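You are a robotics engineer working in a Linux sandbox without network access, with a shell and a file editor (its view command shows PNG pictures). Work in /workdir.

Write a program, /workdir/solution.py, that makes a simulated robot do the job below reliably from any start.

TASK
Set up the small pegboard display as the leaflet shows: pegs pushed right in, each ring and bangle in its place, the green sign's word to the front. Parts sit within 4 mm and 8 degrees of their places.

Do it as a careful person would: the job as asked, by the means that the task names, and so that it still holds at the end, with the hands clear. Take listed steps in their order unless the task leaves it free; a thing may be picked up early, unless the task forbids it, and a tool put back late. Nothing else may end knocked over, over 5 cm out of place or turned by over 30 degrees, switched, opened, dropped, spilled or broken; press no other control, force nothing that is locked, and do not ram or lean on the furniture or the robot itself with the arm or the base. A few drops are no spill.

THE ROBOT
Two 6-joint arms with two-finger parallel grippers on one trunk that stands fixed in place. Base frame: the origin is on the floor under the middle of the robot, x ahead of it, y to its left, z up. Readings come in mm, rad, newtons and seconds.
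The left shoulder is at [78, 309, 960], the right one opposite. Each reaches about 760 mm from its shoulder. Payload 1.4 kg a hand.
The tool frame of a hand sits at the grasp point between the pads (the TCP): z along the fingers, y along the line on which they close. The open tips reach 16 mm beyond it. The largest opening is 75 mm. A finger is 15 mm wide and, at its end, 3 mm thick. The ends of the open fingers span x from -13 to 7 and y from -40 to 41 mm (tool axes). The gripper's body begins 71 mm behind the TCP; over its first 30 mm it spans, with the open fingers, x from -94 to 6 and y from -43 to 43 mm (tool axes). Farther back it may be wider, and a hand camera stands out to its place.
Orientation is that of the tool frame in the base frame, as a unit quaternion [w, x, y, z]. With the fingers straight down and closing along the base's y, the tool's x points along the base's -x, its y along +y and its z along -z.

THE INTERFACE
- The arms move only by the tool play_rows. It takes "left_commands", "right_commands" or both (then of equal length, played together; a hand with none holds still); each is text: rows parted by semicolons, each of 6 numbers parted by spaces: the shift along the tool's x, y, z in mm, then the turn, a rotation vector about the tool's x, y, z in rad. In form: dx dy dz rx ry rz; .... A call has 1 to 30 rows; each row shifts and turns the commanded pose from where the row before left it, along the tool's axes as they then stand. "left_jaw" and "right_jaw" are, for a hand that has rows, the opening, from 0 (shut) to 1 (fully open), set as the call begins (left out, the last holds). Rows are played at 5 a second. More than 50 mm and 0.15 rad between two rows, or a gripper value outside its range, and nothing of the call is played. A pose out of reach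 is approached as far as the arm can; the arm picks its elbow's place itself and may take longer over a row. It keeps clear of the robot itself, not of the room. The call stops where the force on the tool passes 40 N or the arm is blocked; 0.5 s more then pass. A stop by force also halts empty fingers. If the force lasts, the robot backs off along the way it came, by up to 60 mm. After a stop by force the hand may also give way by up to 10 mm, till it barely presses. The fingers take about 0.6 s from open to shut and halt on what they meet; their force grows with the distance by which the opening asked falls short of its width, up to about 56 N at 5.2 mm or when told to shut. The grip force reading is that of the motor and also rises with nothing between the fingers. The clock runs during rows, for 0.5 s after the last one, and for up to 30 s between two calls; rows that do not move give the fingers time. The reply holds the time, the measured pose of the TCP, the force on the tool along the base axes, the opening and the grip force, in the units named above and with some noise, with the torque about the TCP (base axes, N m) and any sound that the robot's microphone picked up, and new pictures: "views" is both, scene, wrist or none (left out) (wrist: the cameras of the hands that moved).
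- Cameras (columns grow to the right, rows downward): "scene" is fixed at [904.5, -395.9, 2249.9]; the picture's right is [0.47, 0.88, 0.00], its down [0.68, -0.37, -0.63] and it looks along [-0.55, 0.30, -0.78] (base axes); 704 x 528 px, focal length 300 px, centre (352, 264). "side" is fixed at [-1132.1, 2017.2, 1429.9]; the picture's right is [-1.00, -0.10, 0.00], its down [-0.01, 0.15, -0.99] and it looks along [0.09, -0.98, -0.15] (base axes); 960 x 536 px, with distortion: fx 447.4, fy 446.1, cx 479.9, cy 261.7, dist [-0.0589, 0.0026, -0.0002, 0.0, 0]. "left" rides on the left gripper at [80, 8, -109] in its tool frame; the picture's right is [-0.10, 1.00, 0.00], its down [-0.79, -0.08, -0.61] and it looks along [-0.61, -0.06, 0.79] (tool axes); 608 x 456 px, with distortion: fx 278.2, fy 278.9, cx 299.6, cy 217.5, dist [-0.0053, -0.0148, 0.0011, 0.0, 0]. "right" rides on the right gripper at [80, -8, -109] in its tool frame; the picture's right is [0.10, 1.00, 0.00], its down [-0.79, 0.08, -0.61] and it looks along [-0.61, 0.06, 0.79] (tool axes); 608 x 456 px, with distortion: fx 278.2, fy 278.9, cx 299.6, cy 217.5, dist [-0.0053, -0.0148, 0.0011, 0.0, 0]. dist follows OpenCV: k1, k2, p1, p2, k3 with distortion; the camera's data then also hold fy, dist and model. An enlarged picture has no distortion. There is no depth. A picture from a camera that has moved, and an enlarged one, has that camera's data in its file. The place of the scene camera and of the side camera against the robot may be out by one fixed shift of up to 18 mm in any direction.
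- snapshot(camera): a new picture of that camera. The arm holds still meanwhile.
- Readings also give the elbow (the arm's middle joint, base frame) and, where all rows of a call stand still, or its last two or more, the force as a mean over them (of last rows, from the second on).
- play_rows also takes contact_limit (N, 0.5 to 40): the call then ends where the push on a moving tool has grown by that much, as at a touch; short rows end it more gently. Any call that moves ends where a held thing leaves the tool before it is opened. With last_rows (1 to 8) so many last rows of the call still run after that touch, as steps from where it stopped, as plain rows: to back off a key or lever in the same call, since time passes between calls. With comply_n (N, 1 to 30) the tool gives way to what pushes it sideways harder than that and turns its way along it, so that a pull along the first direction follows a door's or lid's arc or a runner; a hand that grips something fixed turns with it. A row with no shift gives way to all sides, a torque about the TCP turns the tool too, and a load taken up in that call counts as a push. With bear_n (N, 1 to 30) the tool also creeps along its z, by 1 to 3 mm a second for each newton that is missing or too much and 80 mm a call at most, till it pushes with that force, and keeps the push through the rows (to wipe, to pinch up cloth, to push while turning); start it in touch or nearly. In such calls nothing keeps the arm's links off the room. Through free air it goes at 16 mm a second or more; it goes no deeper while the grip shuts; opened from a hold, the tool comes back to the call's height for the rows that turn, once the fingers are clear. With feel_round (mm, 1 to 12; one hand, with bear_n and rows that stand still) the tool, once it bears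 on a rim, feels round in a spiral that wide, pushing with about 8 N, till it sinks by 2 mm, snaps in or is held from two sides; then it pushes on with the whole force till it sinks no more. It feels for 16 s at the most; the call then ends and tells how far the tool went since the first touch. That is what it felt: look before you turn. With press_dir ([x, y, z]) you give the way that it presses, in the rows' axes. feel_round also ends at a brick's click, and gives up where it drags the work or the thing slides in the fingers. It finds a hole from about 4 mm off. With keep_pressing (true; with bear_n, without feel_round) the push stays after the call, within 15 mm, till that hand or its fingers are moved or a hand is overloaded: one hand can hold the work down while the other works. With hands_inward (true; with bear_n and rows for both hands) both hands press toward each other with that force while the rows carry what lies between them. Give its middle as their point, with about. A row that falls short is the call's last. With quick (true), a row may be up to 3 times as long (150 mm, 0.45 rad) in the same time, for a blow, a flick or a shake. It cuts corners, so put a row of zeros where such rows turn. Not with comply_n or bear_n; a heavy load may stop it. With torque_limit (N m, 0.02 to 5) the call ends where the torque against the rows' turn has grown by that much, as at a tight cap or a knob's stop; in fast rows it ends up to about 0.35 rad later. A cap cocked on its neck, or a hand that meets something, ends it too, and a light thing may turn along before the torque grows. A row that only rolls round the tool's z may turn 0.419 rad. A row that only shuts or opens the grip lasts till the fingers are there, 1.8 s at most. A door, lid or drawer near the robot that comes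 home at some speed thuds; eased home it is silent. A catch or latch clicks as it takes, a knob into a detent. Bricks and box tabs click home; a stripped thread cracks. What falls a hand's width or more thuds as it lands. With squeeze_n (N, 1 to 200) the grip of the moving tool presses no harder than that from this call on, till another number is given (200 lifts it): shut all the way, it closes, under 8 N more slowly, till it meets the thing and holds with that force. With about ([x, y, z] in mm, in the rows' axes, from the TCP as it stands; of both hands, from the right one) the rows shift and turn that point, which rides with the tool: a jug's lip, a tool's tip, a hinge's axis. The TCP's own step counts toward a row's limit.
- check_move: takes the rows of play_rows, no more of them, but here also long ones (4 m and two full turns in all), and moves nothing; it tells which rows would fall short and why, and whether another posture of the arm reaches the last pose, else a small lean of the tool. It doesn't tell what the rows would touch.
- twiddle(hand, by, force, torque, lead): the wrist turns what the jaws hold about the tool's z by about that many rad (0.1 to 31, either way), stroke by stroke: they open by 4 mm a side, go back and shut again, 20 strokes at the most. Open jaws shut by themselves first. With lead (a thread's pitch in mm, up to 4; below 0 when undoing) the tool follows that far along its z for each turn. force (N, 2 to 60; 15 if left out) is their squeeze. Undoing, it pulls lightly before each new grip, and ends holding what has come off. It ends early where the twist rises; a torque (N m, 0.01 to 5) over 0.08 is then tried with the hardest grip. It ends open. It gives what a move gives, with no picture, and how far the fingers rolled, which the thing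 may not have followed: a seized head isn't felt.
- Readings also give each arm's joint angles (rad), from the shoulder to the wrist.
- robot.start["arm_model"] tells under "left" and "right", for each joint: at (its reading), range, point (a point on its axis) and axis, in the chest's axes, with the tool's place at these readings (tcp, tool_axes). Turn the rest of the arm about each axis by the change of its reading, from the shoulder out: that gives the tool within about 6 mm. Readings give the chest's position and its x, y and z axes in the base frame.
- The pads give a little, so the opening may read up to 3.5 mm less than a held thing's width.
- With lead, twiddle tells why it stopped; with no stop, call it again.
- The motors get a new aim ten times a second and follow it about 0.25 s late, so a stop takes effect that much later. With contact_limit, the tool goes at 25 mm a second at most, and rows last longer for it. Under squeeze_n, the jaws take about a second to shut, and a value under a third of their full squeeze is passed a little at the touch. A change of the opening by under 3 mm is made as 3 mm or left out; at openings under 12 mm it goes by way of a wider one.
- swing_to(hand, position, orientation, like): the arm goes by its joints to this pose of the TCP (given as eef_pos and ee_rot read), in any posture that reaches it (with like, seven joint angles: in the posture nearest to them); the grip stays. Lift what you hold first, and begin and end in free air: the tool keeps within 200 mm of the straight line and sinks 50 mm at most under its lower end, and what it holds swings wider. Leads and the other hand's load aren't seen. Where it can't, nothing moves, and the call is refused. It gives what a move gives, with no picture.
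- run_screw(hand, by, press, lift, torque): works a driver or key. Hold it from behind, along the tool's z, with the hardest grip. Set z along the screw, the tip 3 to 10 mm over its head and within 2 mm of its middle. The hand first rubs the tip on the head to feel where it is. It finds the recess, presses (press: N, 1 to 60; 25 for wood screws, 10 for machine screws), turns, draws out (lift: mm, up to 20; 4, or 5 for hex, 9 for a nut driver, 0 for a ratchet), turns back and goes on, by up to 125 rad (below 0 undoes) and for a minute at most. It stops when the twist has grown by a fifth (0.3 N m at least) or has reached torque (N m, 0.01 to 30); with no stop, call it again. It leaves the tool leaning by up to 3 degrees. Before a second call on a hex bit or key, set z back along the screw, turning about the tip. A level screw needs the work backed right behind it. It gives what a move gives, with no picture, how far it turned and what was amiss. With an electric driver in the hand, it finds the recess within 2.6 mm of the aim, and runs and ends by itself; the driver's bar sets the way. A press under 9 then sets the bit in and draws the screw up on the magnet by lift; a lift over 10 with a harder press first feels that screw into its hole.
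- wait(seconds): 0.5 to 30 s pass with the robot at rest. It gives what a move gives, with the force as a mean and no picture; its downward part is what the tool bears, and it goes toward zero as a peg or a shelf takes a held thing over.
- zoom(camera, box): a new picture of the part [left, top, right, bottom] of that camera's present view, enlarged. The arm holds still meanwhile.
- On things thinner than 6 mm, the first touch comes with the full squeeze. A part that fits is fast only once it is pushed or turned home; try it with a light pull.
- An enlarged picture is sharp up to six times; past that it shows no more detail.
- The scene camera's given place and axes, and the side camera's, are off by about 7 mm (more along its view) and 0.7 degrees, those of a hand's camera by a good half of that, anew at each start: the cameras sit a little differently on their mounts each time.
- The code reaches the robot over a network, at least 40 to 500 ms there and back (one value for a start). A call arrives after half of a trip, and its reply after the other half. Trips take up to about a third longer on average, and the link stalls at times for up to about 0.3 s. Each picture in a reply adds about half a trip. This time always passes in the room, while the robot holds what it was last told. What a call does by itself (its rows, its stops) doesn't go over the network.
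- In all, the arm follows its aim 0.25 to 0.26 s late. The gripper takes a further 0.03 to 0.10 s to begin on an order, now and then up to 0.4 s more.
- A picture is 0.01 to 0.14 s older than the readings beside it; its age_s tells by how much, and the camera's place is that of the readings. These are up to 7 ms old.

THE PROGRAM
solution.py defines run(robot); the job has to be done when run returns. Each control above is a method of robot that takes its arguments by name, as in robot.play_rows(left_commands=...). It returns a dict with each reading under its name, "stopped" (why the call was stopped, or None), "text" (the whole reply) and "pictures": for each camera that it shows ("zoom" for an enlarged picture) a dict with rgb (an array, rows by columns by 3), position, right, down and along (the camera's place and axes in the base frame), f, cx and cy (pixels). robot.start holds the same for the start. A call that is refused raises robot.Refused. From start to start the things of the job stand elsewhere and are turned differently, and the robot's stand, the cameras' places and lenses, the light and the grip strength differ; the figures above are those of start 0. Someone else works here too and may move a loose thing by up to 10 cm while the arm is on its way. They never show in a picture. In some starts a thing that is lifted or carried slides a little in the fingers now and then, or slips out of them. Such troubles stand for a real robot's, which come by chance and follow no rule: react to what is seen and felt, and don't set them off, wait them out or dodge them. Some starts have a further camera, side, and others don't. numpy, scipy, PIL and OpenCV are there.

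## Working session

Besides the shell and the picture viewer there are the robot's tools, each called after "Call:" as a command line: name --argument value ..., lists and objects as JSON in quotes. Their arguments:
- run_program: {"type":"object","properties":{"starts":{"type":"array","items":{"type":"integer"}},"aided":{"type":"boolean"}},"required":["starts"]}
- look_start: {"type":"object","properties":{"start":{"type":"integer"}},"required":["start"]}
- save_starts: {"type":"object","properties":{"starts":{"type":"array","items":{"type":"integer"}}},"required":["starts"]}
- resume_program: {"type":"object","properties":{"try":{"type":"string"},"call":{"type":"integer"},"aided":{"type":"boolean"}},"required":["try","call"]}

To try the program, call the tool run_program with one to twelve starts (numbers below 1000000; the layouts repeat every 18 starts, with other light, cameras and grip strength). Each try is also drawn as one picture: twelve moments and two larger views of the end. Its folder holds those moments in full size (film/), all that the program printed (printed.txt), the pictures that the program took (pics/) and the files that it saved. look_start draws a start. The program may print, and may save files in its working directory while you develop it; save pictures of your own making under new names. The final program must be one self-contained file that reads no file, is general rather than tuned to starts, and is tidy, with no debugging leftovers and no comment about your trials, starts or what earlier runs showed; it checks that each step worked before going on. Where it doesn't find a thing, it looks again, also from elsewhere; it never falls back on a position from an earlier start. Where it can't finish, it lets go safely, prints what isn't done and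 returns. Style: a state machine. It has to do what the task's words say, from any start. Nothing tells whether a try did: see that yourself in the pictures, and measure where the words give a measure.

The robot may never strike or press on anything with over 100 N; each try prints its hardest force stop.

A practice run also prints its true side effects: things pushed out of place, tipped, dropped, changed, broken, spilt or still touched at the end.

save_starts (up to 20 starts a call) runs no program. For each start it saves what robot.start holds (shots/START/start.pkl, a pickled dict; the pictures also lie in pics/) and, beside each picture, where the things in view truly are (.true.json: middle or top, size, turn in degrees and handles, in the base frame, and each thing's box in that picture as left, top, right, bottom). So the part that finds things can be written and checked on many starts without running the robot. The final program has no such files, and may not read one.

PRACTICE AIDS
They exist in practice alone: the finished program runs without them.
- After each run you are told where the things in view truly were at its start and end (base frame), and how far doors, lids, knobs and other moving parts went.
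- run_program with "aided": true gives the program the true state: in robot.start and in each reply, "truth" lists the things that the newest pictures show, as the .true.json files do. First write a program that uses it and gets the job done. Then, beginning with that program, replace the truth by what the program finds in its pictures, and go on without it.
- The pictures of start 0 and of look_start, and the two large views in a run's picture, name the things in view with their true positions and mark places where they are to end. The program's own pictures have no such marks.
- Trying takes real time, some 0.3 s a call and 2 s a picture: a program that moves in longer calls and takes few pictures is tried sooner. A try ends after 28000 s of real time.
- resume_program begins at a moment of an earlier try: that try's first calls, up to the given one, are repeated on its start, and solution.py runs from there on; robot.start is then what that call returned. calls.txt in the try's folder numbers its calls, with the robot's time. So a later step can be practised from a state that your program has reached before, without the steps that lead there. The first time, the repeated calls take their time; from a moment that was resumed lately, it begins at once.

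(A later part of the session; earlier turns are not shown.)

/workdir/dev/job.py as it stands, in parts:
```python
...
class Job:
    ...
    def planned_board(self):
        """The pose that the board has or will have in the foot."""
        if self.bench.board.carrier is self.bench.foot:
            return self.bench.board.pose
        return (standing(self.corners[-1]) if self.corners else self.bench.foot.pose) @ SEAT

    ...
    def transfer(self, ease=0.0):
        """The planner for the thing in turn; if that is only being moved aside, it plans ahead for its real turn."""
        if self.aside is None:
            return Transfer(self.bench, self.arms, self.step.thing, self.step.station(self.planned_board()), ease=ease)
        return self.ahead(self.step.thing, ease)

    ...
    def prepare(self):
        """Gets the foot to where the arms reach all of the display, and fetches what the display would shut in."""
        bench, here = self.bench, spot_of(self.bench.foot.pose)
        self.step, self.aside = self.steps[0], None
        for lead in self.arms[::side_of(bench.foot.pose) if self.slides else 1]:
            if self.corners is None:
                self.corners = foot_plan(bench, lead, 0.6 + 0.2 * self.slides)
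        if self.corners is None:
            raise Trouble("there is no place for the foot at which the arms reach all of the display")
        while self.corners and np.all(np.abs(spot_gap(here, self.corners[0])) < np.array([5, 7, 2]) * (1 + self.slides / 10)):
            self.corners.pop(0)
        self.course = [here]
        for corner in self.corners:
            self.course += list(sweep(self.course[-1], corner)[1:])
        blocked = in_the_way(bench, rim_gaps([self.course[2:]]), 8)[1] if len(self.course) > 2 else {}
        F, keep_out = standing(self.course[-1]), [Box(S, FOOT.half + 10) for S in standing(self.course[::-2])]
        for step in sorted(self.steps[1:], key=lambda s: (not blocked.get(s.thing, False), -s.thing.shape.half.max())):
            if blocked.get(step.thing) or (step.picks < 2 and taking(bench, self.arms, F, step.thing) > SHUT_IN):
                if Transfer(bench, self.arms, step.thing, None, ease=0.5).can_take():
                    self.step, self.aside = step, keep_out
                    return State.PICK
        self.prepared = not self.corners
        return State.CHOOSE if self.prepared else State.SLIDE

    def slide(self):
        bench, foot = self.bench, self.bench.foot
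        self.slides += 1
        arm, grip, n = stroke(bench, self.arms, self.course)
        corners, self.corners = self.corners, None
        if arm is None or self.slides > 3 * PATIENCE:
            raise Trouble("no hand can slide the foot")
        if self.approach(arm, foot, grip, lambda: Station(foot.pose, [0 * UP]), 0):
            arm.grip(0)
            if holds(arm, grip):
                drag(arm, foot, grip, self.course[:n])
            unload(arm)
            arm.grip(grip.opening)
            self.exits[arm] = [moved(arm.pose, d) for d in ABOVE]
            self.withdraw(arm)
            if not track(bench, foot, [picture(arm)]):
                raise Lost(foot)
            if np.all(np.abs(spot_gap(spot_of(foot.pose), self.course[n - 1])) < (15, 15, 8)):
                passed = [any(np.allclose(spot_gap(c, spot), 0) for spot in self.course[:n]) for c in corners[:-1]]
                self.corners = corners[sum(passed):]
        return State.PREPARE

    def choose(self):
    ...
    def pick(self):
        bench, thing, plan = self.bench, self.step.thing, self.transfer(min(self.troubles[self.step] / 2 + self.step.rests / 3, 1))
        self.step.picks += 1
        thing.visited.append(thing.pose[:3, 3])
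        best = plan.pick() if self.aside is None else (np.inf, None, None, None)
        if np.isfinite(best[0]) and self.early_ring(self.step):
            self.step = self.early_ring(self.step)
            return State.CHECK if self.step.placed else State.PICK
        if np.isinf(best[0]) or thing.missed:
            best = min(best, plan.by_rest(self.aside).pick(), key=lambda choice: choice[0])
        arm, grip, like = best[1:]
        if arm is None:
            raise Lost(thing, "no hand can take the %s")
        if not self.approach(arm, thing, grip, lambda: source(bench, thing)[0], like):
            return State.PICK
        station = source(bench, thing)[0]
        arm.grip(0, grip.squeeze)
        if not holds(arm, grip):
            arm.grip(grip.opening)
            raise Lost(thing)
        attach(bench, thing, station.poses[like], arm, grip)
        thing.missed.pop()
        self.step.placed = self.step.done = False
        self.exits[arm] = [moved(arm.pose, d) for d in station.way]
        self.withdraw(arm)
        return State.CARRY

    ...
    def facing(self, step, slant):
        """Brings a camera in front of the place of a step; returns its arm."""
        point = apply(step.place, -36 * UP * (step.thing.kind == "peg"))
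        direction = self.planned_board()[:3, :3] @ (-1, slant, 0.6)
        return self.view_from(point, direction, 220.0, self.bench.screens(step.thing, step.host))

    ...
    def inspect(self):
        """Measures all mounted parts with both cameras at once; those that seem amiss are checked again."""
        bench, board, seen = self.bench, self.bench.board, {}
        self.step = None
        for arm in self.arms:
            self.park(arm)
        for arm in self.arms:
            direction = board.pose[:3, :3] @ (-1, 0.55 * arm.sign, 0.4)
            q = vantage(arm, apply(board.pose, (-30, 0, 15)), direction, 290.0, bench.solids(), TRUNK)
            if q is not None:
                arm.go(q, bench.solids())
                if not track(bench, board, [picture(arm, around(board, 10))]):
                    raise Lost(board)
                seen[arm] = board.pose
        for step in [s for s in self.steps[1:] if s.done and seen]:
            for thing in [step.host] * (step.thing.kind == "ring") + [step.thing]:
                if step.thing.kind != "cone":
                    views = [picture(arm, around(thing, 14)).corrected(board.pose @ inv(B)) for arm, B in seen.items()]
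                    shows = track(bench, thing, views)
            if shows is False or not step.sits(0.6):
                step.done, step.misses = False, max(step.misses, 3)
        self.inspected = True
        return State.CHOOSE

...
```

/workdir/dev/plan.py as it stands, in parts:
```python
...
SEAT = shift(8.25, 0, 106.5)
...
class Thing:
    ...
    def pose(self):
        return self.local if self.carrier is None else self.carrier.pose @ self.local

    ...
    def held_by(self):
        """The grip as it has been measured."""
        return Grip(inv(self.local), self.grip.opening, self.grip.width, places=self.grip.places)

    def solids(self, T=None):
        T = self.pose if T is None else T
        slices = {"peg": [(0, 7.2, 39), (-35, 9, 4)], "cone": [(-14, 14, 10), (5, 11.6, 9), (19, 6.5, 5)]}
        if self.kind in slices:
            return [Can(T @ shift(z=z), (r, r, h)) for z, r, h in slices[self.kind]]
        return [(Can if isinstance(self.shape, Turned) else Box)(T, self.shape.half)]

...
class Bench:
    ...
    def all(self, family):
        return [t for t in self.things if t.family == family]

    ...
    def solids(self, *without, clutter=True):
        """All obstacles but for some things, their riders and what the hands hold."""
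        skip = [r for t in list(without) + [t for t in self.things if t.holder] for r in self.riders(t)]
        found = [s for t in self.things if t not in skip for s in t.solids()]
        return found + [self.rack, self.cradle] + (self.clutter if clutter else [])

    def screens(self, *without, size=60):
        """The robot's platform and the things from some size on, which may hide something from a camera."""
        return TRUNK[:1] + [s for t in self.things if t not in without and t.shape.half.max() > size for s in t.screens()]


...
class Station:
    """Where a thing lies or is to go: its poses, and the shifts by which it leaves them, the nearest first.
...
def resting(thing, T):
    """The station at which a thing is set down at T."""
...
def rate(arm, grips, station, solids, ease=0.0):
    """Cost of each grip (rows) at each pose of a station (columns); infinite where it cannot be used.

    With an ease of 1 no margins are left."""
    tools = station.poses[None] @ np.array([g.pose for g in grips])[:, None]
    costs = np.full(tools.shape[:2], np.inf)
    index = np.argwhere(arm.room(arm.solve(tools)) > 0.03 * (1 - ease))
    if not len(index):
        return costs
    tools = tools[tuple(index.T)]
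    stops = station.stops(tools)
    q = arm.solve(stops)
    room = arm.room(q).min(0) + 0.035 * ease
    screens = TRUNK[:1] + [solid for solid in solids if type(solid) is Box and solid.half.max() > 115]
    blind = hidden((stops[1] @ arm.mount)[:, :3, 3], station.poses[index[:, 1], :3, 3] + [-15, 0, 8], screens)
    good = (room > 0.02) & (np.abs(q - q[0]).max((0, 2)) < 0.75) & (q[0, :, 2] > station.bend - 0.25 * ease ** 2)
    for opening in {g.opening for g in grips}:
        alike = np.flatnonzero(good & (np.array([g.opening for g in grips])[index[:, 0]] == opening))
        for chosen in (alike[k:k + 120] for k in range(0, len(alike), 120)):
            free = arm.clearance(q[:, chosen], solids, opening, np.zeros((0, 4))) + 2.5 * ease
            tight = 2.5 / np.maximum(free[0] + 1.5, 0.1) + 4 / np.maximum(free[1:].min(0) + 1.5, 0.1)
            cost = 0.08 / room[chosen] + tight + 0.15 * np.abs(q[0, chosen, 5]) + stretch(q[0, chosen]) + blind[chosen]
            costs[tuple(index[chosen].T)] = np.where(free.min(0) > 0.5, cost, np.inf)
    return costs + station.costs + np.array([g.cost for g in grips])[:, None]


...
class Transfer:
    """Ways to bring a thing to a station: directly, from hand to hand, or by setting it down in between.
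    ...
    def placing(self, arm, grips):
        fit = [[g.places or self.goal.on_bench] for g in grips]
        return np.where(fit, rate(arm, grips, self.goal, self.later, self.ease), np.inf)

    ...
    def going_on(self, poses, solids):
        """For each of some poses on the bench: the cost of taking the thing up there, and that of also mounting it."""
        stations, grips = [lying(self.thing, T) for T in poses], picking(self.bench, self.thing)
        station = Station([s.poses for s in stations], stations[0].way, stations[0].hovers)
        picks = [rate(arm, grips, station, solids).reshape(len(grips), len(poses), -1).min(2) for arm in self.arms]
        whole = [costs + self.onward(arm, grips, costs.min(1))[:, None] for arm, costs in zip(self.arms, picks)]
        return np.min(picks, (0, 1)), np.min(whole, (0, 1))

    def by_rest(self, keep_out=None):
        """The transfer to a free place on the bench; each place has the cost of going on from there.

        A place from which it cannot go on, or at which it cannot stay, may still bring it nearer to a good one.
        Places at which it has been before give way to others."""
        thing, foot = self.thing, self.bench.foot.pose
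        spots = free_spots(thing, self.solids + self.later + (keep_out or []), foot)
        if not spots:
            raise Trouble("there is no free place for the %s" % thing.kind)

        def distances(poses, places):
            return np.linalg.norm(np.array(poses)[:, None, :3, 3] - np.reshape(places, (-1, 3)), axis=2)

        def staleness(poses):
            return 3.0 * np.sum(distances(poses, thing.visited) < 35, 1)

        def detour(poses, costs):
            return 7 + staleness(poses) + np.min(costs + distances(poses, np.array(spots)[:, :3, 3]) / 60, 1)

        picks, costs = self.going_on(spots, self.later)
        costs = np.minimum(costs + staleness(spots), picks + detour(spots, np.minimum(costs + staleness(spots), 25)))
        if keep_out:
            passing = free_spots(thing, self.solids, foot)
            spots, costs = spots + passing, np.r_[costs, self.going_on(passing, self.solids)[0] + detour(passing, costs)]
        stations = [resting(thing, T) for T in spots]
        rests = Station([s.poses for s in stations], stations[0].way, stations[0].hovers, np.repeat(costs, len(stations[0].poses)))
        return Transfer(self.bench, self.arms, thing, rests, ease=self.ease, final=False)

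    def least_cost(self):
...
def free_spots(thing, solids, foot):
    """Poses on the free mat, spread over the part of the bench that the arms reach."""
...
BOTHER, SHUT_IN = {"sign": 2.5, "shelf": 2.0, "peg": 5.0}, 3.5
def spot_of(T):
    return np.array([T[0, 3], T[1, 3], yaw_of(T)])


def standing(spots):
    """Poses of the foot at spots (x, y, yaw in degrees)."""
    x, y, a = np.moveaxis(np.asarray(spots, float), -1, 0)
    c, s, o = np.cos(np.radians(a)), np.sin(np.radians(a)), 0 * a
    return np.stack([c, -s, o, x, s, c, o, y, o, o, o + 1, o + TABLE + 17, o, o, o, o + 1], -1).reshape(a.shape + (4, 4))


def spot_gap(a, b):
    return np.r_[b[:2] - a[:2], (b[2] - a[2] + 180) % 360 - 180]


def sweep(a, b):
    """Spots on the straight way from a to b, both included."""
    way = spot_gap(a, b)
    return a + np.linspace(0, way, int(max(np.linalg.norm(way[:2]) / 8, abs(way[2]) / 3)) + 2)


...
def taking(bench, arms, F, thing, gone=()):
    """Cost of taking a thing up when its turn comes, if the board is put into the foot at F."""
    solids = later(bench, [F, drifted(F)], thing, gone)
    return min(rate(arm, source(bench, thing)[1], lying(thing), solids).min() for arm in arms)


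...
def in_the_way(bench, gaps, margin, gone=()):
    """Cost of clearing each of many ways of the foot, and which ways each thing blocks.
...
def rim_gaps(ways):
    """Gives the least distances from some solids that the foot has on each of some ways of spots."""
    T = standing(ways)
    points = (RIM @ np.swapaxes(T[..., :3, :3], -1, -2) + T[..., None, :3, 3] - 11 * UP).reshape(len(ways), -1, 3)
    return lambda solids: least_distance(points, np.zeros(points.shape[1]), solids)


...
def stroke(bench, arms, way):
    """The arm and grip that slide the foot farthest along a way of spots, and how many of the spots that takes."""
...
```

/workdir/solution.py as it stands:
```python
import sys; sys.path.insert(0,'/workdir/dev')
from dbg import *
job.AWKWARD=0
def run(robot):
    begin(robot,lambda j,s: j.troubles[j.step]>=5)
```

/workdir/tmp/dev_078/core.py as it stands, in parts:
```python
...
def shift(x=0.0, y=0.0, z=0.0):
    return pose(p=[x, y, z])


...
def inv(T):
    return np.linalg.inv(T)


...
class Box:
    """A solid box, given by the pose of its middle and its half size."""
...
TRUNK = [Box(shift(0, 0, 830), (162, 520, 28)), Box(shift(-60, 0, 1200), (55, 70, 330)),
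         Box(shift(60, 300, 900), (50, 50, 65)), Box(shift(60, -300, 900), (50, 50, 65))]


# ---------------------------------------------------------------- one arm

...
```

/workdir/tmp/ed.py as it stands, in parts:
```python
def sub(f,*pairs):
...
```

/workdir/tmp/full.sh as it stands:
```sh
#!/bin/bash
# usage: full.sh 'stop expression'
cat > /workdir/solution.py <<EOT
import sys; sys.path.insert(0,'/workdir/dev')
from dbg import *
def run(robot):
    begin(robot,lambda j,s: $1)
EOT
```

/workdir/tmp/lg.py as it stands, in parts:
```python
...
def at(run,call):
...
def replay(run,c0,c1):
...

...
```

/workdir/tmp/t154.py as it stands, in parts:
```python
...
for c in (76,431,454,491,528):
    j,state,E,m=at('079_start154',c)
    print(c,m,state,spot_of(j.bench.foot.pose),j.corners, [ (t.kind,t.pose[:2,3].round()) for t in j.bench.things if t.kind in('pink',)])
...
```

View /workdir/tmp/map.png

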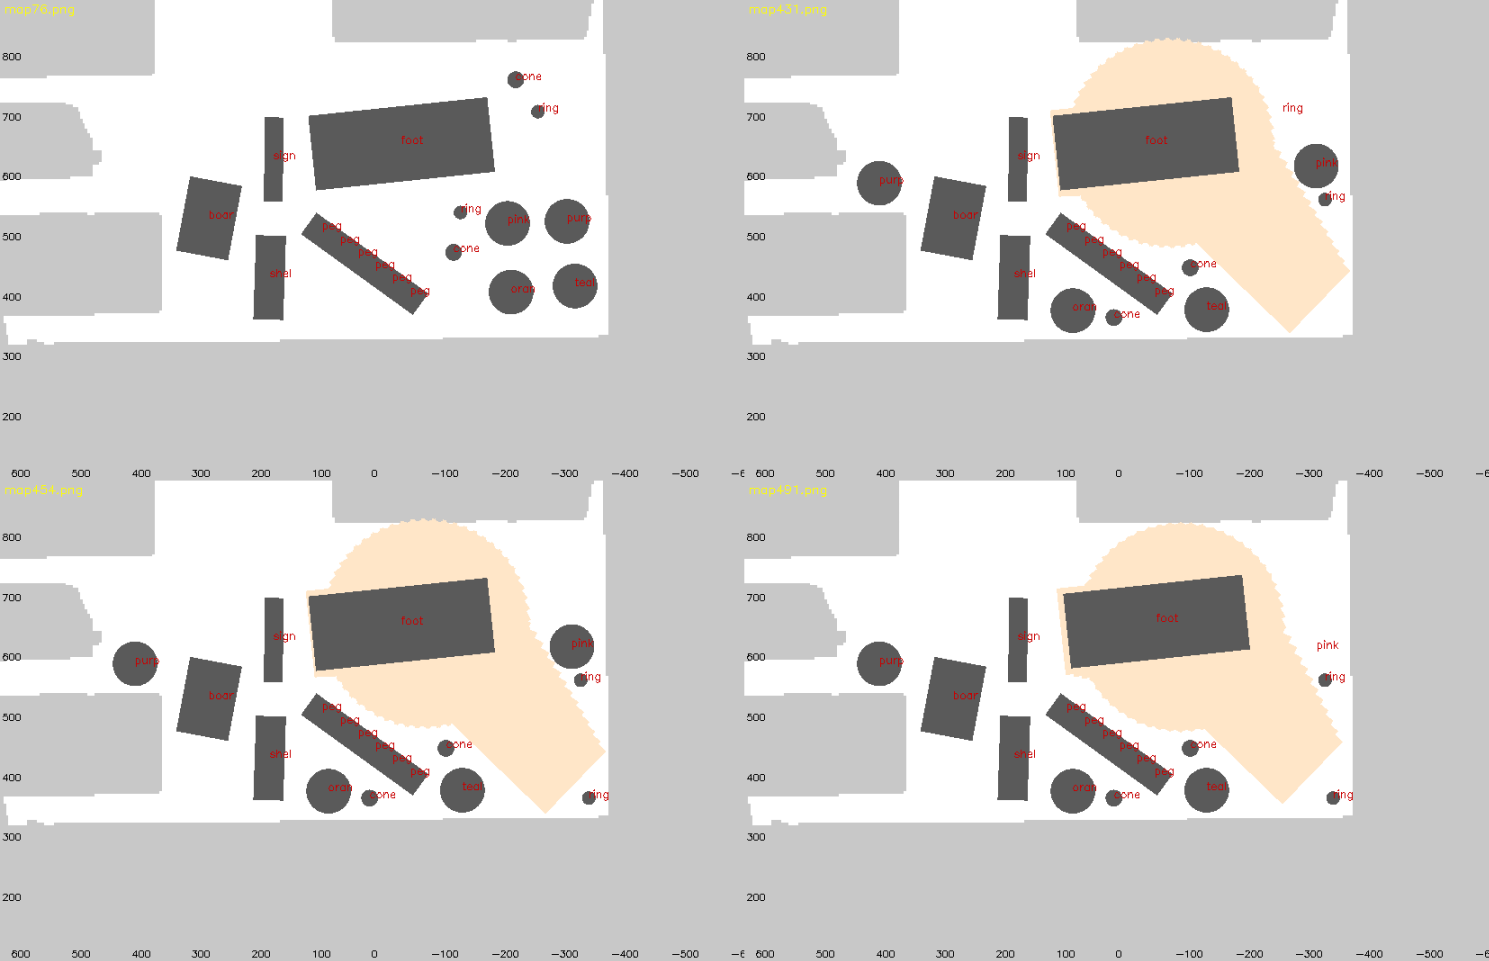

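```bash
cd /workdir && awk -F'[][]' '$2>=454 && $2<=478' runs/079_start154/log.txt | cut -c1-220; cd tmp; cat > t154b.py <<'EOF'
from lg import *
np.set_printoptions(precision=1,suppress=True,linewidth=200)
j,state,E,m=at('079_start154',454)
print(state); s=j.choose(); print(s); s=j.prepare(); print(s)
arm,grip,n=stroke(j.bench,j.arms,j.course); print(arm.name,GRIPS['foot'].index(grip),grip.pose[:3,3],n,len(j.course),j.course[n-1])
for e,jj in replay('079_start154',460,477):
    a=next(x for x in jj.arms if x.name==arm.name)
    print(e['n'],e['name'],a.pose[:3,3],'%.1f'%a.gap, e['r'].get('stopped'))
j,state,E,m=at('079_start154',491)
plan=j.transfer(0.7); th=plan.thing
sp=free_spots(th,plan.solids+plan.later+j.aside,j.bench.foot.pose)
p,c=plan.going_on(sp,plan.later)
print([(T[:2,3].round().tolist(),round(a,1),round(b,1)) for T,a,b in zip(sp,p,c)])
EOF
export OMP_NUM_THREADS=1 OPENBLAS_NUM_THREADS=1; python t154b.py
```

```text
[454]   sight ring   sup 0.94/0.94 n 132 d [0.  0.1 0.6] [-0.5 -0.  -0. ] err [ 1.2 -1.5  1.1]
[454] CHOOSE ring 968s
[454] PREPARE ring 968s
[454] SLIDE board 968s
[458]   sight foot   sup 0.99/0.99 n 167 d [1.2 0.5 0.4] [-0.1 -0.1 -0.2] err [1.5 0.8 0.1]
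[461]   sight foot   sup 0.99/1.00 n 199 d [ 0.9  0.2 -0.4] [ 0.2 -0.1  0.3] err [ 2.4  1.  -0.4]
[469]   settle 2.41 in 7
[471]   grip right 18.7
[472]   ! right stopped in row 10 (right hand): the held thing left the tool; the commanded pose is now the measured one stopped in row 10 (right hand): the held thing left the tool; the commanded pose is now the measure
[477]   sight foot   sup 0.96/0.99 n 79 d [  2.5 -18.5  -0.2] [-0.1  0.   0.1] err [ 2.6  1.5 -0.5]
[477]   foot [ 665.22  -67.39 -173.92] goal [ 508.   -224.63  -44.  ]
[477] PREPARE board 984s
[477] PICK pink 999s
State.CHOOSE
State.PREPARE
State.SLIDE
right 19 [ 15.4 140.3  24.3] 15 84 [ 662.   -89.6 -150.5]
460 play_rows [ 660.8 -190.5  806.6] 33.4 None
461 zoom [ 660.8 -190.5  806.6] 33.4 None
462 play_rows [ 663.3 -189.2  792.4] 33.4 None
463 play_rows [ 662.5 -190.7  791.7] 33.4 None
464 play_rows [ 663.  -190.   790.9] 33.4 None
465 play_rows [ 663.1 -189.9  790.5] 33.4 None
466 play_rows [ 664.2 -189.5  791.7] 33.4 None
467 play_rows [ 664.4 -189.9  791.8] 33.4 None
468 play_rows [ 664.3 -190.1  791.8] 33.4 None
469 play_rows [ 663.5 -189.9  790.9] 33.4 None
470 play_rows [ 666.4 -188.7  787.5] 33.4 None
471 play_rows [ 667.  -189.   788.1] 18.7 None
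472 play_rows [ 684.8 -225.9  811.8] 0.0 stopped in row 10 (right hand): the held thing left the tool; the commanded pose is now the measured one
473 play_rows [ 686.7 -225.   814.2] 34.1 None
474 play_rows [ 686.2 -225.7  831.5] 34.1 None
475 play_rows [ 688.9 -224.7  871.6] 34.1 None
476 play_rows [ 689.3 -224.6  871.1] 34.1 None
477 snapshot [ 689.3 -224.6  871.1] 34.1 None
[([706.0, -334.0], np.float64(inf), np.float64(inf)), ([692.0, -334.0], np.float64(3.1), np.float64(inf)), ([706.0, 310.0], np.float64(inf), np.float64(inf)), ([692.0, 310.0], np.float64(inf), np.float64(inf)), ([678.0, 310.0], np.float64(inf), np.float64(inf)), ([664.0, 310.0], np.float64(2.9), np.float64(4.8)), ([706.0, 324.0], np.float64(inf), np.float64(inf)), ([692.0, 324.0], np.float64(inf), np.float64(inf)), ([678.0, 324.0], np.float64(inf), np.float64(inf)), ([664.0, 324.0], np.float64(2.9), np.float64(4.8)), ([706.0, 338.0], np.float64(inf), np.float64(inf)), ([692.0, 338.0], np.float64(inf), np.float64(inf)), ([678.0, 338.0], np.float64(inf), np.float64(inf)), ([706.0, 352.0], np.float64(inf), np.float64(inf)), ([692.0, 352.0], np.float64(inf), np.float64(inf)), ([678.0, 352.0], np.float64(inf), np.float64(inf)), ([706.0, 366.0], np.float64(inf), np.float64(inf)), ([692.0, 366.0], np.float64(inf), np.float64(inf)), ([706.0, 380.0], np.float64(inf), np.float64(inf)), ([692.0, 380.0], np.float64(inf), np.float64(inf)), ([706.0, 394.0], np.float64(inf), np.float64(inf)), ([692.0, 394.0], np.float64(inf), np.float64(inf)), ([706.0, 408.0], np.float64(inf), np.float64(inf)), ([692.0, 408.0], np.float64(inf), np.float64(inf))]
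```

```bash
cd /workdir && grep -n "TROUBLE" runs/079_start152/log.txt | cut -c1-160; tail -42 runs/079_start152/log.txt | cut -c1-170; cat tmp/ed.py; cat tmp/dry.py
```

```text
436:[914]   TROUBLE the cone is not where it was ['check', 'observe']
446:[926]   TROUBLE the cone is not where it was ['check', 'observe']
456:[938]   TROUBLE the cone is not where it was ['check', 'observe']
466:[950]   TROUBLE the cone is not where it was ['check', 'observe']
476:[962]   TROUBLE the cone is not where it was ['check', 'observe']
[914]   misfit 0.0 mm 0.0 deg [0. 0. 0.]
[914] RECOVER ring 1819s
[914] SEARCH ring 1819s
[923]   sight ring   sup 0.79/0.94 n 346 d [-0.2  0.3 -0.3] [ 2.3 -1.1  0. ] err [-0.5  1.5  1.5]
[923] CHOOSE ring 1834s
[923] PICK cone 1834s
[923] CHECK ring 1834s
[926]   sight cone  FAILED sup 0.29/0.29 n 182 d [ 0.9  2.2 -0.2] [-0.1  0.3 -0.1] err [0.6 3.4 1.5]
[926]   sight cone  FAILED sup 0.30/0.29 n 183 d [ 1.7  3.3 -0.9] [ 0.2  0.2 -0. ] err [1.4 4.5 0.8]
[926]   TROUBLE the cone is not where it was ['check', 'observe']
[926]   misfit 0.5 mm 2.6 deg [-0.19  0.32 -0.26]
[926] RECOVER ring 1840s
[926] SEARCH ring 1840s
[935]   sight ring   sup 0.81/0.95 n 352 d [0.3 0.  0.2] [2.8 1.1 0. ] err [-0.4  1.5  1.7]
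[935] CHOOSE ring 1856s
[935] PICK cone 1856s
[935] CHECK ring 1856s
[938]   sight cone  FAILED sup 0.01/0.01 n 183 d [ 2.  -1.2 -0.1] [0. 0. 0.] err [1.6 0.  1.7]
[938]   sight cone  FAILED sup 0.06/0.06 n 198 d [14.2 -5.1  0.1] [-0.2  0.2 -0.1] err [13.8 -3.7  1.9]
[938]   TROUBLE the cone is not where it was ['check', 'observe']
[938]   misfit 0.4 mm 5.1 deg [ 0.07  0.36 -0.11]
[938] RECOVER ring 1865s
[938] SEARCH ring 1865s
[947]   sight ring   sup 0.78/0.92 n 357 d [-0.  -0.1 -0.3] [ 1.4  4.2 -0. ] err [-0.3  1.4  1.1]
[947] CHOOSE ring 1881s
[947] PICK cone 1881s
[947] CHECK ring 1881s
[950]   sight cone  FAILED sup 0.32/0.31 n 185 d [ 1.4  2.6 -0.1] [-0.2  0.1 -0.1] err [1.  3.8 1.3]
[950]   sight cone  FAILED sup 0.34/0.33 n 186 d [ 1.4  2.7 -0.1] [-0.2  0.2 -0. ] err [1.  3.9 1.3]
[950]   TROUBLE the cone is not where it was ['check', 'observe']
[950]   misfit 0.4 mm 7.7 deg [ 0.02  0.25 -0.36]
[950] RECOVER ring 1887s
[950] SEARCH ring 1887s
[959]   sight ring   sup 0.86/0.96 n 346 d [ 0.3  0.  -0.4] [-0.4  2.7 -0. ] err [0.1 1.6 1.3]
[959] CHOOSE ring 1902s
[959] PICK cone 1902s
[959] CHECK ring 1902s
[962]   sight cone  FAILED sup 0.06/0.06 n 200 d [ 5.7 -1.7  0.3] [ 0.  0. -0.] err [ 5.5 -0.4  2.4]
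[962]   sight cone  FAILED sup 0.09/0.09 n 196 d [12.7  0.3 -0. ] [-0.1  0.1 -0. ] err [12.4  1.7  2. ]
[962]   TROUBLE the cone is not where it was ['check', 'observe']
[962]   misfit 0.8 mm 9.1 deg [ 0.35  0.26 -0.71]
[962] RECOVER ring 1910s
def sub(f,*pairs):
    p='/workdir/dev/'+f; s=open(p).read()
    for a,b in zip(pairs[::2],pairs[1::2]):
        assert s.count(a)==1,(s.count(a),a)
        s=s.replace(a,b)
    open(p,'w').write(s)
def cut(f,a,b,new):
    p='/workdir/dev/'+f; s=open(p).read(); i=s.index(a); j=s.index(b,i+1) if b else len(s)
    open(p,'w').write(s[:i]+new+s[j:])
"dry run: ideal fake robot, perfect perception"
from ow import *
import job,act,core,traceback
from job import *
def send(s,commands,**o):
    COUNT[0]+=1
    commands=np.clip(commands,LOW+.004,HIGH-.004)
    s.rows(commands); q=commands[-1]; before=s.read
    r=q-s.bias-s.effort(q)/STIFFNESS; d=r-s.read; s.read=s.read+np.sign(d)*np.maximum(np.abs(d)-BAND,0)
    s.way=np.clip(s.way+(s.read-before)/.003,-1,1)
    if 'jaw' in o: s.gap=o['jaw']
    return True
COUNT=[0,0]
Arm.send=send
class Pic:
    def corrected(s,by): return s
def pic(arm,points=None): COUNT[1]+=1; return Pic()
for m in(job,act): m.picture=pic; m.sight=m.track=lambda *a,**k:True
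def holds(arm,grip): arm.gap=grip.width; return True
job.holds=act.holds=holds
job.seat_peg=lambda bench,arm,peg,place: move(arm,place()@shift(z=-3)@inv(peg.local))
_un=job.unload
def unl(a): J.last=a.q[2]; _un(a)
job.unload=unl
_lc=Transfer.least_cost
def lc(s):
    c=_lc(s); J.me.log.append('{%.1f}'%c); return c
Transfer.least_cost=lc
class J(Job):
    def sink_board(s,*a): pass
    def search(s): return s.resume()
    def __init__(s,L):
        b,A,_=world(L%18); arms=iter(A); job.Arm=lambda r,n:next(arms); Job.__init__(s,None); job.Arm=Arm
        J.me=s; s.L=L; s.bench=b; s.steps=leaflet(b); s.log=[]; s.rnd=np.random.default_rng(L)
        for a in A: a.base=shift(*s.rnd.normal(0,4,3)*(L>17))@a.base
        for a in s.arms: a.read=a.to_read(parked(a)); a.command=forward(a.stand,a.read)
    def enter(s,state):
        t=time.time()
        try: n=getattr(s,state.name.lower())()
        except Trouble as e:
            s.log.append('TROUBLE %s %s: %s @%s'%(state.name,s.step and s.step.thing.kind,e,[f.name for f in traceback.extract_tb(e.__traceback__)][1:])); pickle.dump((s.__dict__,state),open('dry%d.pkl'%s.L,'wb'))
            if s.step is None: return None
            th=s.step.thing
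            s.trouble=e
            if s.troubles[s.step]<3: return State.RECOVER
            if s.aside is not None or state in(State.PREPARE,State.SLIDE): return None
            for a in s.arms: unload(a); s.exits[a]=[]; a.read=a.to_read(parked(a)); a.command=forward(a.stand,a.read)
            th.put(s.step.place,s.step.host); s.step.done=True; return State.CHOOSE
        th=s.step.thing if s.step else None; r=s.rnd.uniform(-1,1,6)
        if state in(State.PICK,State.HAND_OVER) and th.holder:
            k={'bangle':(3,1,3,4,4,2),'peg':(1,.3,1,2,4,0)}.get(th.family,(1.5,.3,1.5,1,2,1))*r
            th.local=pose(rot(np.radians(k[3:])),k[:3])@th.local
        if state is State.PLACE and th.kind=='board' and s.goal.final: s.bench.foot.put(s.bench.foot.pose@shift(-8+5*r[0],(6+5*r[1])*side_of(s.bench.foot.pose))@turn("z",(1.2+1.5*r[2])*side_of(s.bench.foot.pose)))
        if state is State.SLIDE: s.bench.foot.put(s.bench.foot.pose@shift(3*r[0],3*r[1])@turn('z',r[2]))
        if state is State.PLACE and s.goal.final and th.kind in('ring','cone','sign','board'): s.log.append('q%.1f'%s.last)
        if state is State.PICK and th.holder: s.log.append('| %s%s:%s%d'%('~' if s.aside is not None else '',th.kind,th.holder.name[0],(GRIPS[th.family]+RIGHTING.get(th.family,[])).index(th.grip)))
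        if state is State.HAND_OVER: s.log.append('>')
        if state is State.SLIDE: s.log.append('slide%s'%spot_of(s.bench.foot.pose).round().tolist())
        if state is State.PLACE and not s.goal.final: s.log.append('rest%s'%th.pose[:2,3].round().astype(int).tolist())
        if time.time()-t>15: s.log.append('(%s %.0fs)'%(state.name,time.time()-t))
        if len(s.log)>150: return None
        return n
for L in map(int,sys.argv[1:]):
    t0=time.time(); COUNT[:]=0,0; j=J(L)
    try: j.run(State.PREPARE)
    except Exception: traceback.print_exc()
    import re
    print('L%d'%L,re.sub(r'\| peg:\w+ > ','',' '.join(j.log)).replace('TROUBLE','\n   TROUBLE').replace(', ',',').replace('.0','').replace('| ','').replace(' rest',''),COUNT,'%.0fs %dMB'%(time.time()-t0,__import__('resource').getrusage(0).ru_maxrss/1000),flush=True)
```

```bash
cd /workdir/tmp && cp -r ../dev dev_079 && cat > e1.py <<'EOF'
from ed import *
sub('core.py','''         Box(shift(60, 300, 900), (50, 50, 65)), Box(shift(60, -300, 900), (50, 50, 65))]
''','''         Box(shift(60, 300, 900), (50, 50, 65)), Box(shift(60, -300, 900), (50, 50, 65))]
# What the trunk's platform hides from a camera.
PLATFORM = Box(shift(0, 0, 830), (188, 520, 28))
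''')
sub('plan.py','return TRUNK[:1] + [s for','return [PLATFORM] + [s for',
 'screens = TRUNK[:1] + [solid','screens = [PLATFORM] + [solid',
'''        picks, costs = self.going_on(spots, self.later)
''','''        def transfer(poses, costs):
            stations = [resting(thing, T) for T in poses]
            rests = Station([s.poses for s in stations], stations[0].way, costs=np.repeat(costs, len(stations[0].poses)))
            return Transfer(self.bench, self.arms, thing, rests, ease=self.ease, final=False)

        picks, costs = self.going_on(spots, self.later)
''',
'''            spots, costs = spots + passing, np.r_[costs, self.going_on(passing, self.solids)[0] + detour(passing, costs)]
        stations = [resting(thing, T) for T in spots]
        rests = Station([s.poses for s in stations], stations[0].way, stations[0].hovers, np.repeat(costs, len(stations[0].poses)))
        return Transfer(self.bench, self.arms, thing, rests, ease=self.ease, final=False)
''','''            picks, relays = transfer(spots, costs).going_on(passing, self.solids)
            spots, costs = spots + passing, np.r_[costs, np.minimum(relays + 4 + staleness(passing), picks + 9 + detour(passing, costs))]
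        return transfer(spots, costs)
''')
sub('job.py','''        self.course = [here]
        for corner in self.corners:
            self.course += list(sweep(self.course[-1], corner)[1:])
        blocked = in_the_way(bench, rim_gaps([self.course[2:]]), 8)[1] if len(self.course) > 2 else {}
        F, keep_out = standing(self.course[-1]), [Box(S, FOOT.half + 10) for S in standing(self.course[::-2])]
        for step in sorted(self.steps[1:], key=lambda s: (not blocked.get(s.thing, False), -s.thing.shape.half.max())):
            if blocked.get(step.thing) or (step.picks < 2 and taking(bench, self.arms, F, step.thing) > SHUT_IN):
''','''        # Where the mat has no room to clear all of the way at once, it is cleared leg by leg.
        self.course, cramped = [here], any(step.picks > 3 for step in self.steps[1:])
        for corner in self.corners[:1] if cramped else self.corners:
            self.course += list(sweep(self.course[-1], corner)[1:])
        gaps = rim_gaps([self.course[2:] or self.course])
        blocking = [s for s in self.steps[1:] if len(self.course) > 2 and gaps(s.thing.solids())[0] < (4 if s.picks else 8)]
        F, keep_out = self.planned_board() @ inv(SEAT), [Box(S, FOOT.half + 10) for S in standing(self.course[::-2])]
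        for step in sorted(self.steps[1:], key=lambda s: (s not in blocking, -s.thing.shape.half.max())):
            if step in blocking or (step.picks < 2 and taking(bench, self.arms, F, step.thing) > SHUT_IN):
''','''            if np.all(np.abs(spot_gap(spot_of(foot.pose), self.course[n - 1])) < (15, 15, 8)):
                passed = [any(np.allclose(spot_gap(c, spot), 0) for spot in self.course[:n]) for c in corners[:-1]]
                self.corners = corners[sum(passed):]
''','''            # The plan holds as long as the foot gets on along its course.
            offs = [np.abs(spot_gap(spot_of(foot.pose), spot) / (15, 15, 8)) for spot in self.course[:n]]
            k = int(np.argmin(np.linalg.norm(offs, axis=1)))
            if k and offs[k].max() < 1:
                passed = [any(np.allclose(spot_gap(c, spot), 0) for spot in self.course[:k + 2]) for c in corners[:-1]]
                self.corners = corners[sum(passed):]
''','''        direction = self.planned_board()[:3, :3] @ (-1, slant, 0.6)
''','''        direction = self.planned_board()[:3, :3] @ (-1, slant, 0.6 + 0.25 * (self.troubles[step] // 2))
''','bench.solids(), TRUNK)','bench.solids(), TRUNK + [PLATFORM])')
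EOF
python e1.py && cat > t154b.py <<'EOF'
from lg import *
np.set_printoptions(precision=1,suppress=True,linewidth=200)
j,state,E,m=at('079_start154',491)
plan=j.transfer(0.7); th=plan.thing
t=time.time(); r=plan.by_rest(j.aside); print(time.time()-t)
c=r.goal.costs[::24]; P=r.goal.poses[::24]
print(sorted([(round(float(a),1),T[:2,3].round().tolist()) for T,a in zip(P,c) if np.isfinite(a)])[:12])
pc=r.placing(th.holder,[th.held_by()])[0]; print(pc.min(), r.goal.poses[pc.argmin()][:2,3])
EOF
export OMP_NUM_THREADS=1 OPENBLAS_NUM_THREADS=1; python t154b.py; grep -n "def hidden" -A14 ../dev/*.py | cut -c1-170
```

```text
2.300153970718384
[(4.8, [664.0, 310.0]), (4.8, [664.0, 324.0]), (13.9, [538.0, -54.0]), (15.5, [524.0, -96.0]), (15.8, [538.0, -82.0]), (16.1, [664.0, 310.0]), (16.9, [552.0, -68.0]), (25.6, [692.0, -334.0]), (28.6, [552.0, -96.0]), (28.9, [538.0, -110.0]), (29.0, [524.0, -124.0]), (29.0, [552.0, -124.0])]
14.479856741760399 [538. -54.]
../dev/see.py:129:def hidden(eye, points, boxes):
../dev/see.py-130-    return np.any([box.hides(eye, points) for box in boxes] + [np.zeros(len(points), bool)], 0)
../dev/see.py-131-
../dev/see.py-132-
../dev/see.py-133-def outline(shape, T, view, boxes):
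../dev/see.py-134-    """Visible edge points of a shape: places, pixels, normals in the picture, and whether they bound the shape."""
../dev/see.py-135-    eye = apply(inv(T), view.eye)
../dev/see.py-136-    points, tangents, sharp = shape.edges(eye)
../dev/see.py-137-    world = apply(T, points)
../dev/see.py-138-    pixels = view.project(world)
../dev/see.py-139-    keep = np.all((pixels > 3) & (pixels < view.size - 4), 1) & ~hidden(view.eye, world, boxes)
../dev/see.py-140-    keep[keep] = view.open[tuple(pixels[keep].astype(int).T[::-1])] > 0
../dev/see.py-141-    back = unit(eye - points)
../dev/see.py-142-    keep &= np.linalg.norm(np.cross(back, tangents), axis=1) > 0.25
../dev/see.py-143-    points, tangents, sharp, back = points[keep], tangents[keep], sharp[keep], back[keep]
```

```bash
cd /workdir/tmp && cat > e1.py <<'EOF'
from ed import *
sub('job.py','''        bench, thing, plan = self.bench, self.step.thing, self.transfer(min(self.troubles[self.step] / 2 + self.step.rests / 3, 1))
''','''        detours = self.step.rests if self.aside is None else self.step.picks
        bench, thing, plan = self.bench, self.step.thing, self.transfer(min(self.troubles[self.step] / 2 + detours / 3, 1))
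''')
EOF
python e1.py && cat > t154b.py <<'EOF'
from lg import *
np.set_printoptions(precision=1,suppress=True,linewidth=200)
j,state,E,m=at('079_start154',515)
print(state,j.choose(),j.prepare(),j.step.thing.kind,j.step.picks)
for ease in (0,.33,.67,1):
    plan=j.transfer(ease); th=plan.thing
    b=plan.by_rest(j.aside).pick(); print(ease,b[0],b[1].name)
EOF
export OMP_NUM_THREADS=1 OPENBLAS_NUM_THREADS=1; python t154b.py; (python dry.py 10 28 46 > d1.txt &  python dry.py 12 30 64 > d2.txt; wait); cat d1.txt d2.txt
```

```text
State.CHOOSE State.PREPARE State.PICK pink 2
0 37.955570279436195 right
0.33 37.88661098309187 right
0.67 10.500886820159394 left
1 10.041263484653571 left
L10 ~orange:r2[384,72] ~teal:r7[384,-152] ~pink:r8[664,-334] ~purple:r8[538,-68] ~purple:l9[594,394] ~cone:r6[594,-348] ~cone:r15[454,-124] ~ring:r7[370,2] ~ring:r10[440,114] slide[663,-90,-156] slide[662,-93,-142] slide[663,-93,-71] slide[505,-226,-43] board:l7 > q1.8 shelf:l6 > cone:r6 {4.5}[454,-82] ring:r8 q1.9 cone:r2 q1.3 {inf} ring:r8 q2 cone:r3 q1.4 orange:l2 teal:r8 pink:r4 purple:l3[412,114] purple:r3[398,72] purple:r4 sign:l3[552,156] sign:l2[411,114] sign:r7 q1.3 [789, 318] 170s 240MB
L28 ~orange:r2[384,72] ~teal:r9[678,-334] ~pink:r7[384,-152] ~purple:r8[538,-68] ~purple:l9[594,394] ~cone:r6[552,-348] ~cone:r15[594,-334] ~ring:r7[370,2] ~ring:r10[440,114] slide[662,-90,-150] slide[660,-92,-74] slide[511,-209,-43] board:l7 > q1.8 shelf:l6 > cone:r6 {5.3}[524,-26] ring:r8 q1.3 cone:r2 q1.3 cone:r6 {5.1}[454,-110] ring:r8 q1.9 cone:r2 q1.4 orange:l2 teal:r9 pink:r8 purple:l3[412,114] purple:r3 sign:l3[552,156] sign:l2[412,114] sign:r7 q1.2 [787, 315] 173s 245MB
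L46 ~orange:r2[384,72] ~teal:r7[398,-152] ~pink:r8[538,-68] ~pink:l9[538,-68] ~pink:l9[594,394] ~purple:r9[664,-334] ~cone:r15[593,-348] ~ring:r7[370,2] ~ring:r10[370,-96] slide[665,-89,-157] slide[662,-91,-75] slide[519,-224,-44] board:l7 > q1.7 shelf:l6 > cone:l7 {5}[510,-12] ring:r8 q1.4 cone:r2 q1.3 cone:r6 {inf}[468,-110] ring:r8 q1.7 cone:r2 q1.4 orange:l2 teal:r8 pink:l3 purple:r4 sign:l3[552,156] sign:l2[412,114] sign:r7 q1.3 [770, 309] 151s 245MB
L12 (PREPARE 17s) ~sign:l3[412,-180] ~cone:r6[370,212] ~cone:r6[524,-194] slide[571,105,168] slide[572,104,78] slide[536,89,36] board:l2 q1.4 shelf:l10 > {3.1} cone:l1 {3.1} q1.5 cone:r7 {2.9}[314,198] {2.9} cone:l0 {2.9} q1.3 {2.3} ring:r8[328,156] {2.3} ring:l0 q1.4 {2.4} ring:r9[328,156] {2.4} ring:l0 q1.1 orange:l3 teal:r0 pink:l3 purple:r7[440,-40] purple:l3 sign:l4 q1.4 [658, 271] 171s 246MB
L30 (PREPARE 16s) ~sign:l3[412,-180] ~cone:r6[370,156] ~cone:r6[524,-166] slide[569,102,136] slide[551,102,35] board:l2 q1.3 shelf:l10 > {3} cone:l0 {3} q1.6 cone:r6 {2.7}[328,170] {2.7} cone:l0 {2.7} q1.4 {2.3} ring:r8[328,156] {2.3} ring:l0 q1.4 {2.2} ring:r9[328,156] {2.2} ring:l0 q1.2 orange:r6 teal:r8 pink:l3 purple:r9[454,-12] purple:l3 sign:l4 q1.4 [652, 268] 171s 252MB
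L64 ~orange:r2[384,72] ~teal:r7[398,-152] ~pink:r9[664,-334] ~purple:r7[538,-68] ~purple:l9[594,394] ~cone:r15[593,-348] ~ring:r7[370,2] ~ring:r10[440,114] slide[665,-91,-156] slide[666,-90,-74] slide[513,-226,-44] board:l11 > q1.8 shelf:l6 > cone:l7 {4.7}[538,30] ring:l8 q1.2 cone:r2 q1.3 cone:r6 {7.6}[468,-96] ring:r8 q1.8 cone:r2 q1.6 orange:l2 teal:r8 pink:r4 purple:l3[412,114] purple:r3 sign:l3[551,156] sign:l2[412,114] sign:r7 q1.3 [766, 309] 152s 252MB
```

```bash
cd /workdir && grep -n "PLATFORM\|cramped\|detours" dev/*.py | cut -c1-150 && bash tmp/full.sh 'j.troubles[j.step]>=5' && cat solution.py && df -h /workdir | tail -1 && du -sh runs
```

```text
dev/core.py:268:PLATFORM = Box(shift(0, 0, 830), (188, 520, 28))
dev/job.py:351:        self.course, cramped = [here], any(step.picks > 3 for step in self.steps[1:])
dev/job.py:352:        for corner in self.corners[:1] if cramped else self.corners:
dev/job.py:416:        detours = self.step.rests if self.aside is None else self.step.picks
dev/job.py:417:        bench, thing, plan = self.bench, self.step.thing, self.transfer(min(self.troubles[self.step] / 2 + detours / 3, 1))
dev/job.py:636:            q = vantage(arm, apply(board.pose, (-30, 0, 15)), direction, 290.0, bench.solids(), TRUNK + [PLATFORM])
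dev/plan.py:154:        return [PLATFORM] + [s for t in self.things if t not in without and t.shape.half.max() > size for s in t.screens()]
dev/plan.py:356:    screens = [PLATFORM] + [solid for solid in solids if type(solid) is Box and solid.half.max() > 115]
import sys; sys.path.insert(0,'/workdir/dev')
from dbg import *
def run(robot):
    begin(robot,lambda j,s: j.troubles[j.step]>=5)
/dev/vda        252G   22G   60G  28% /
21G	runs
```

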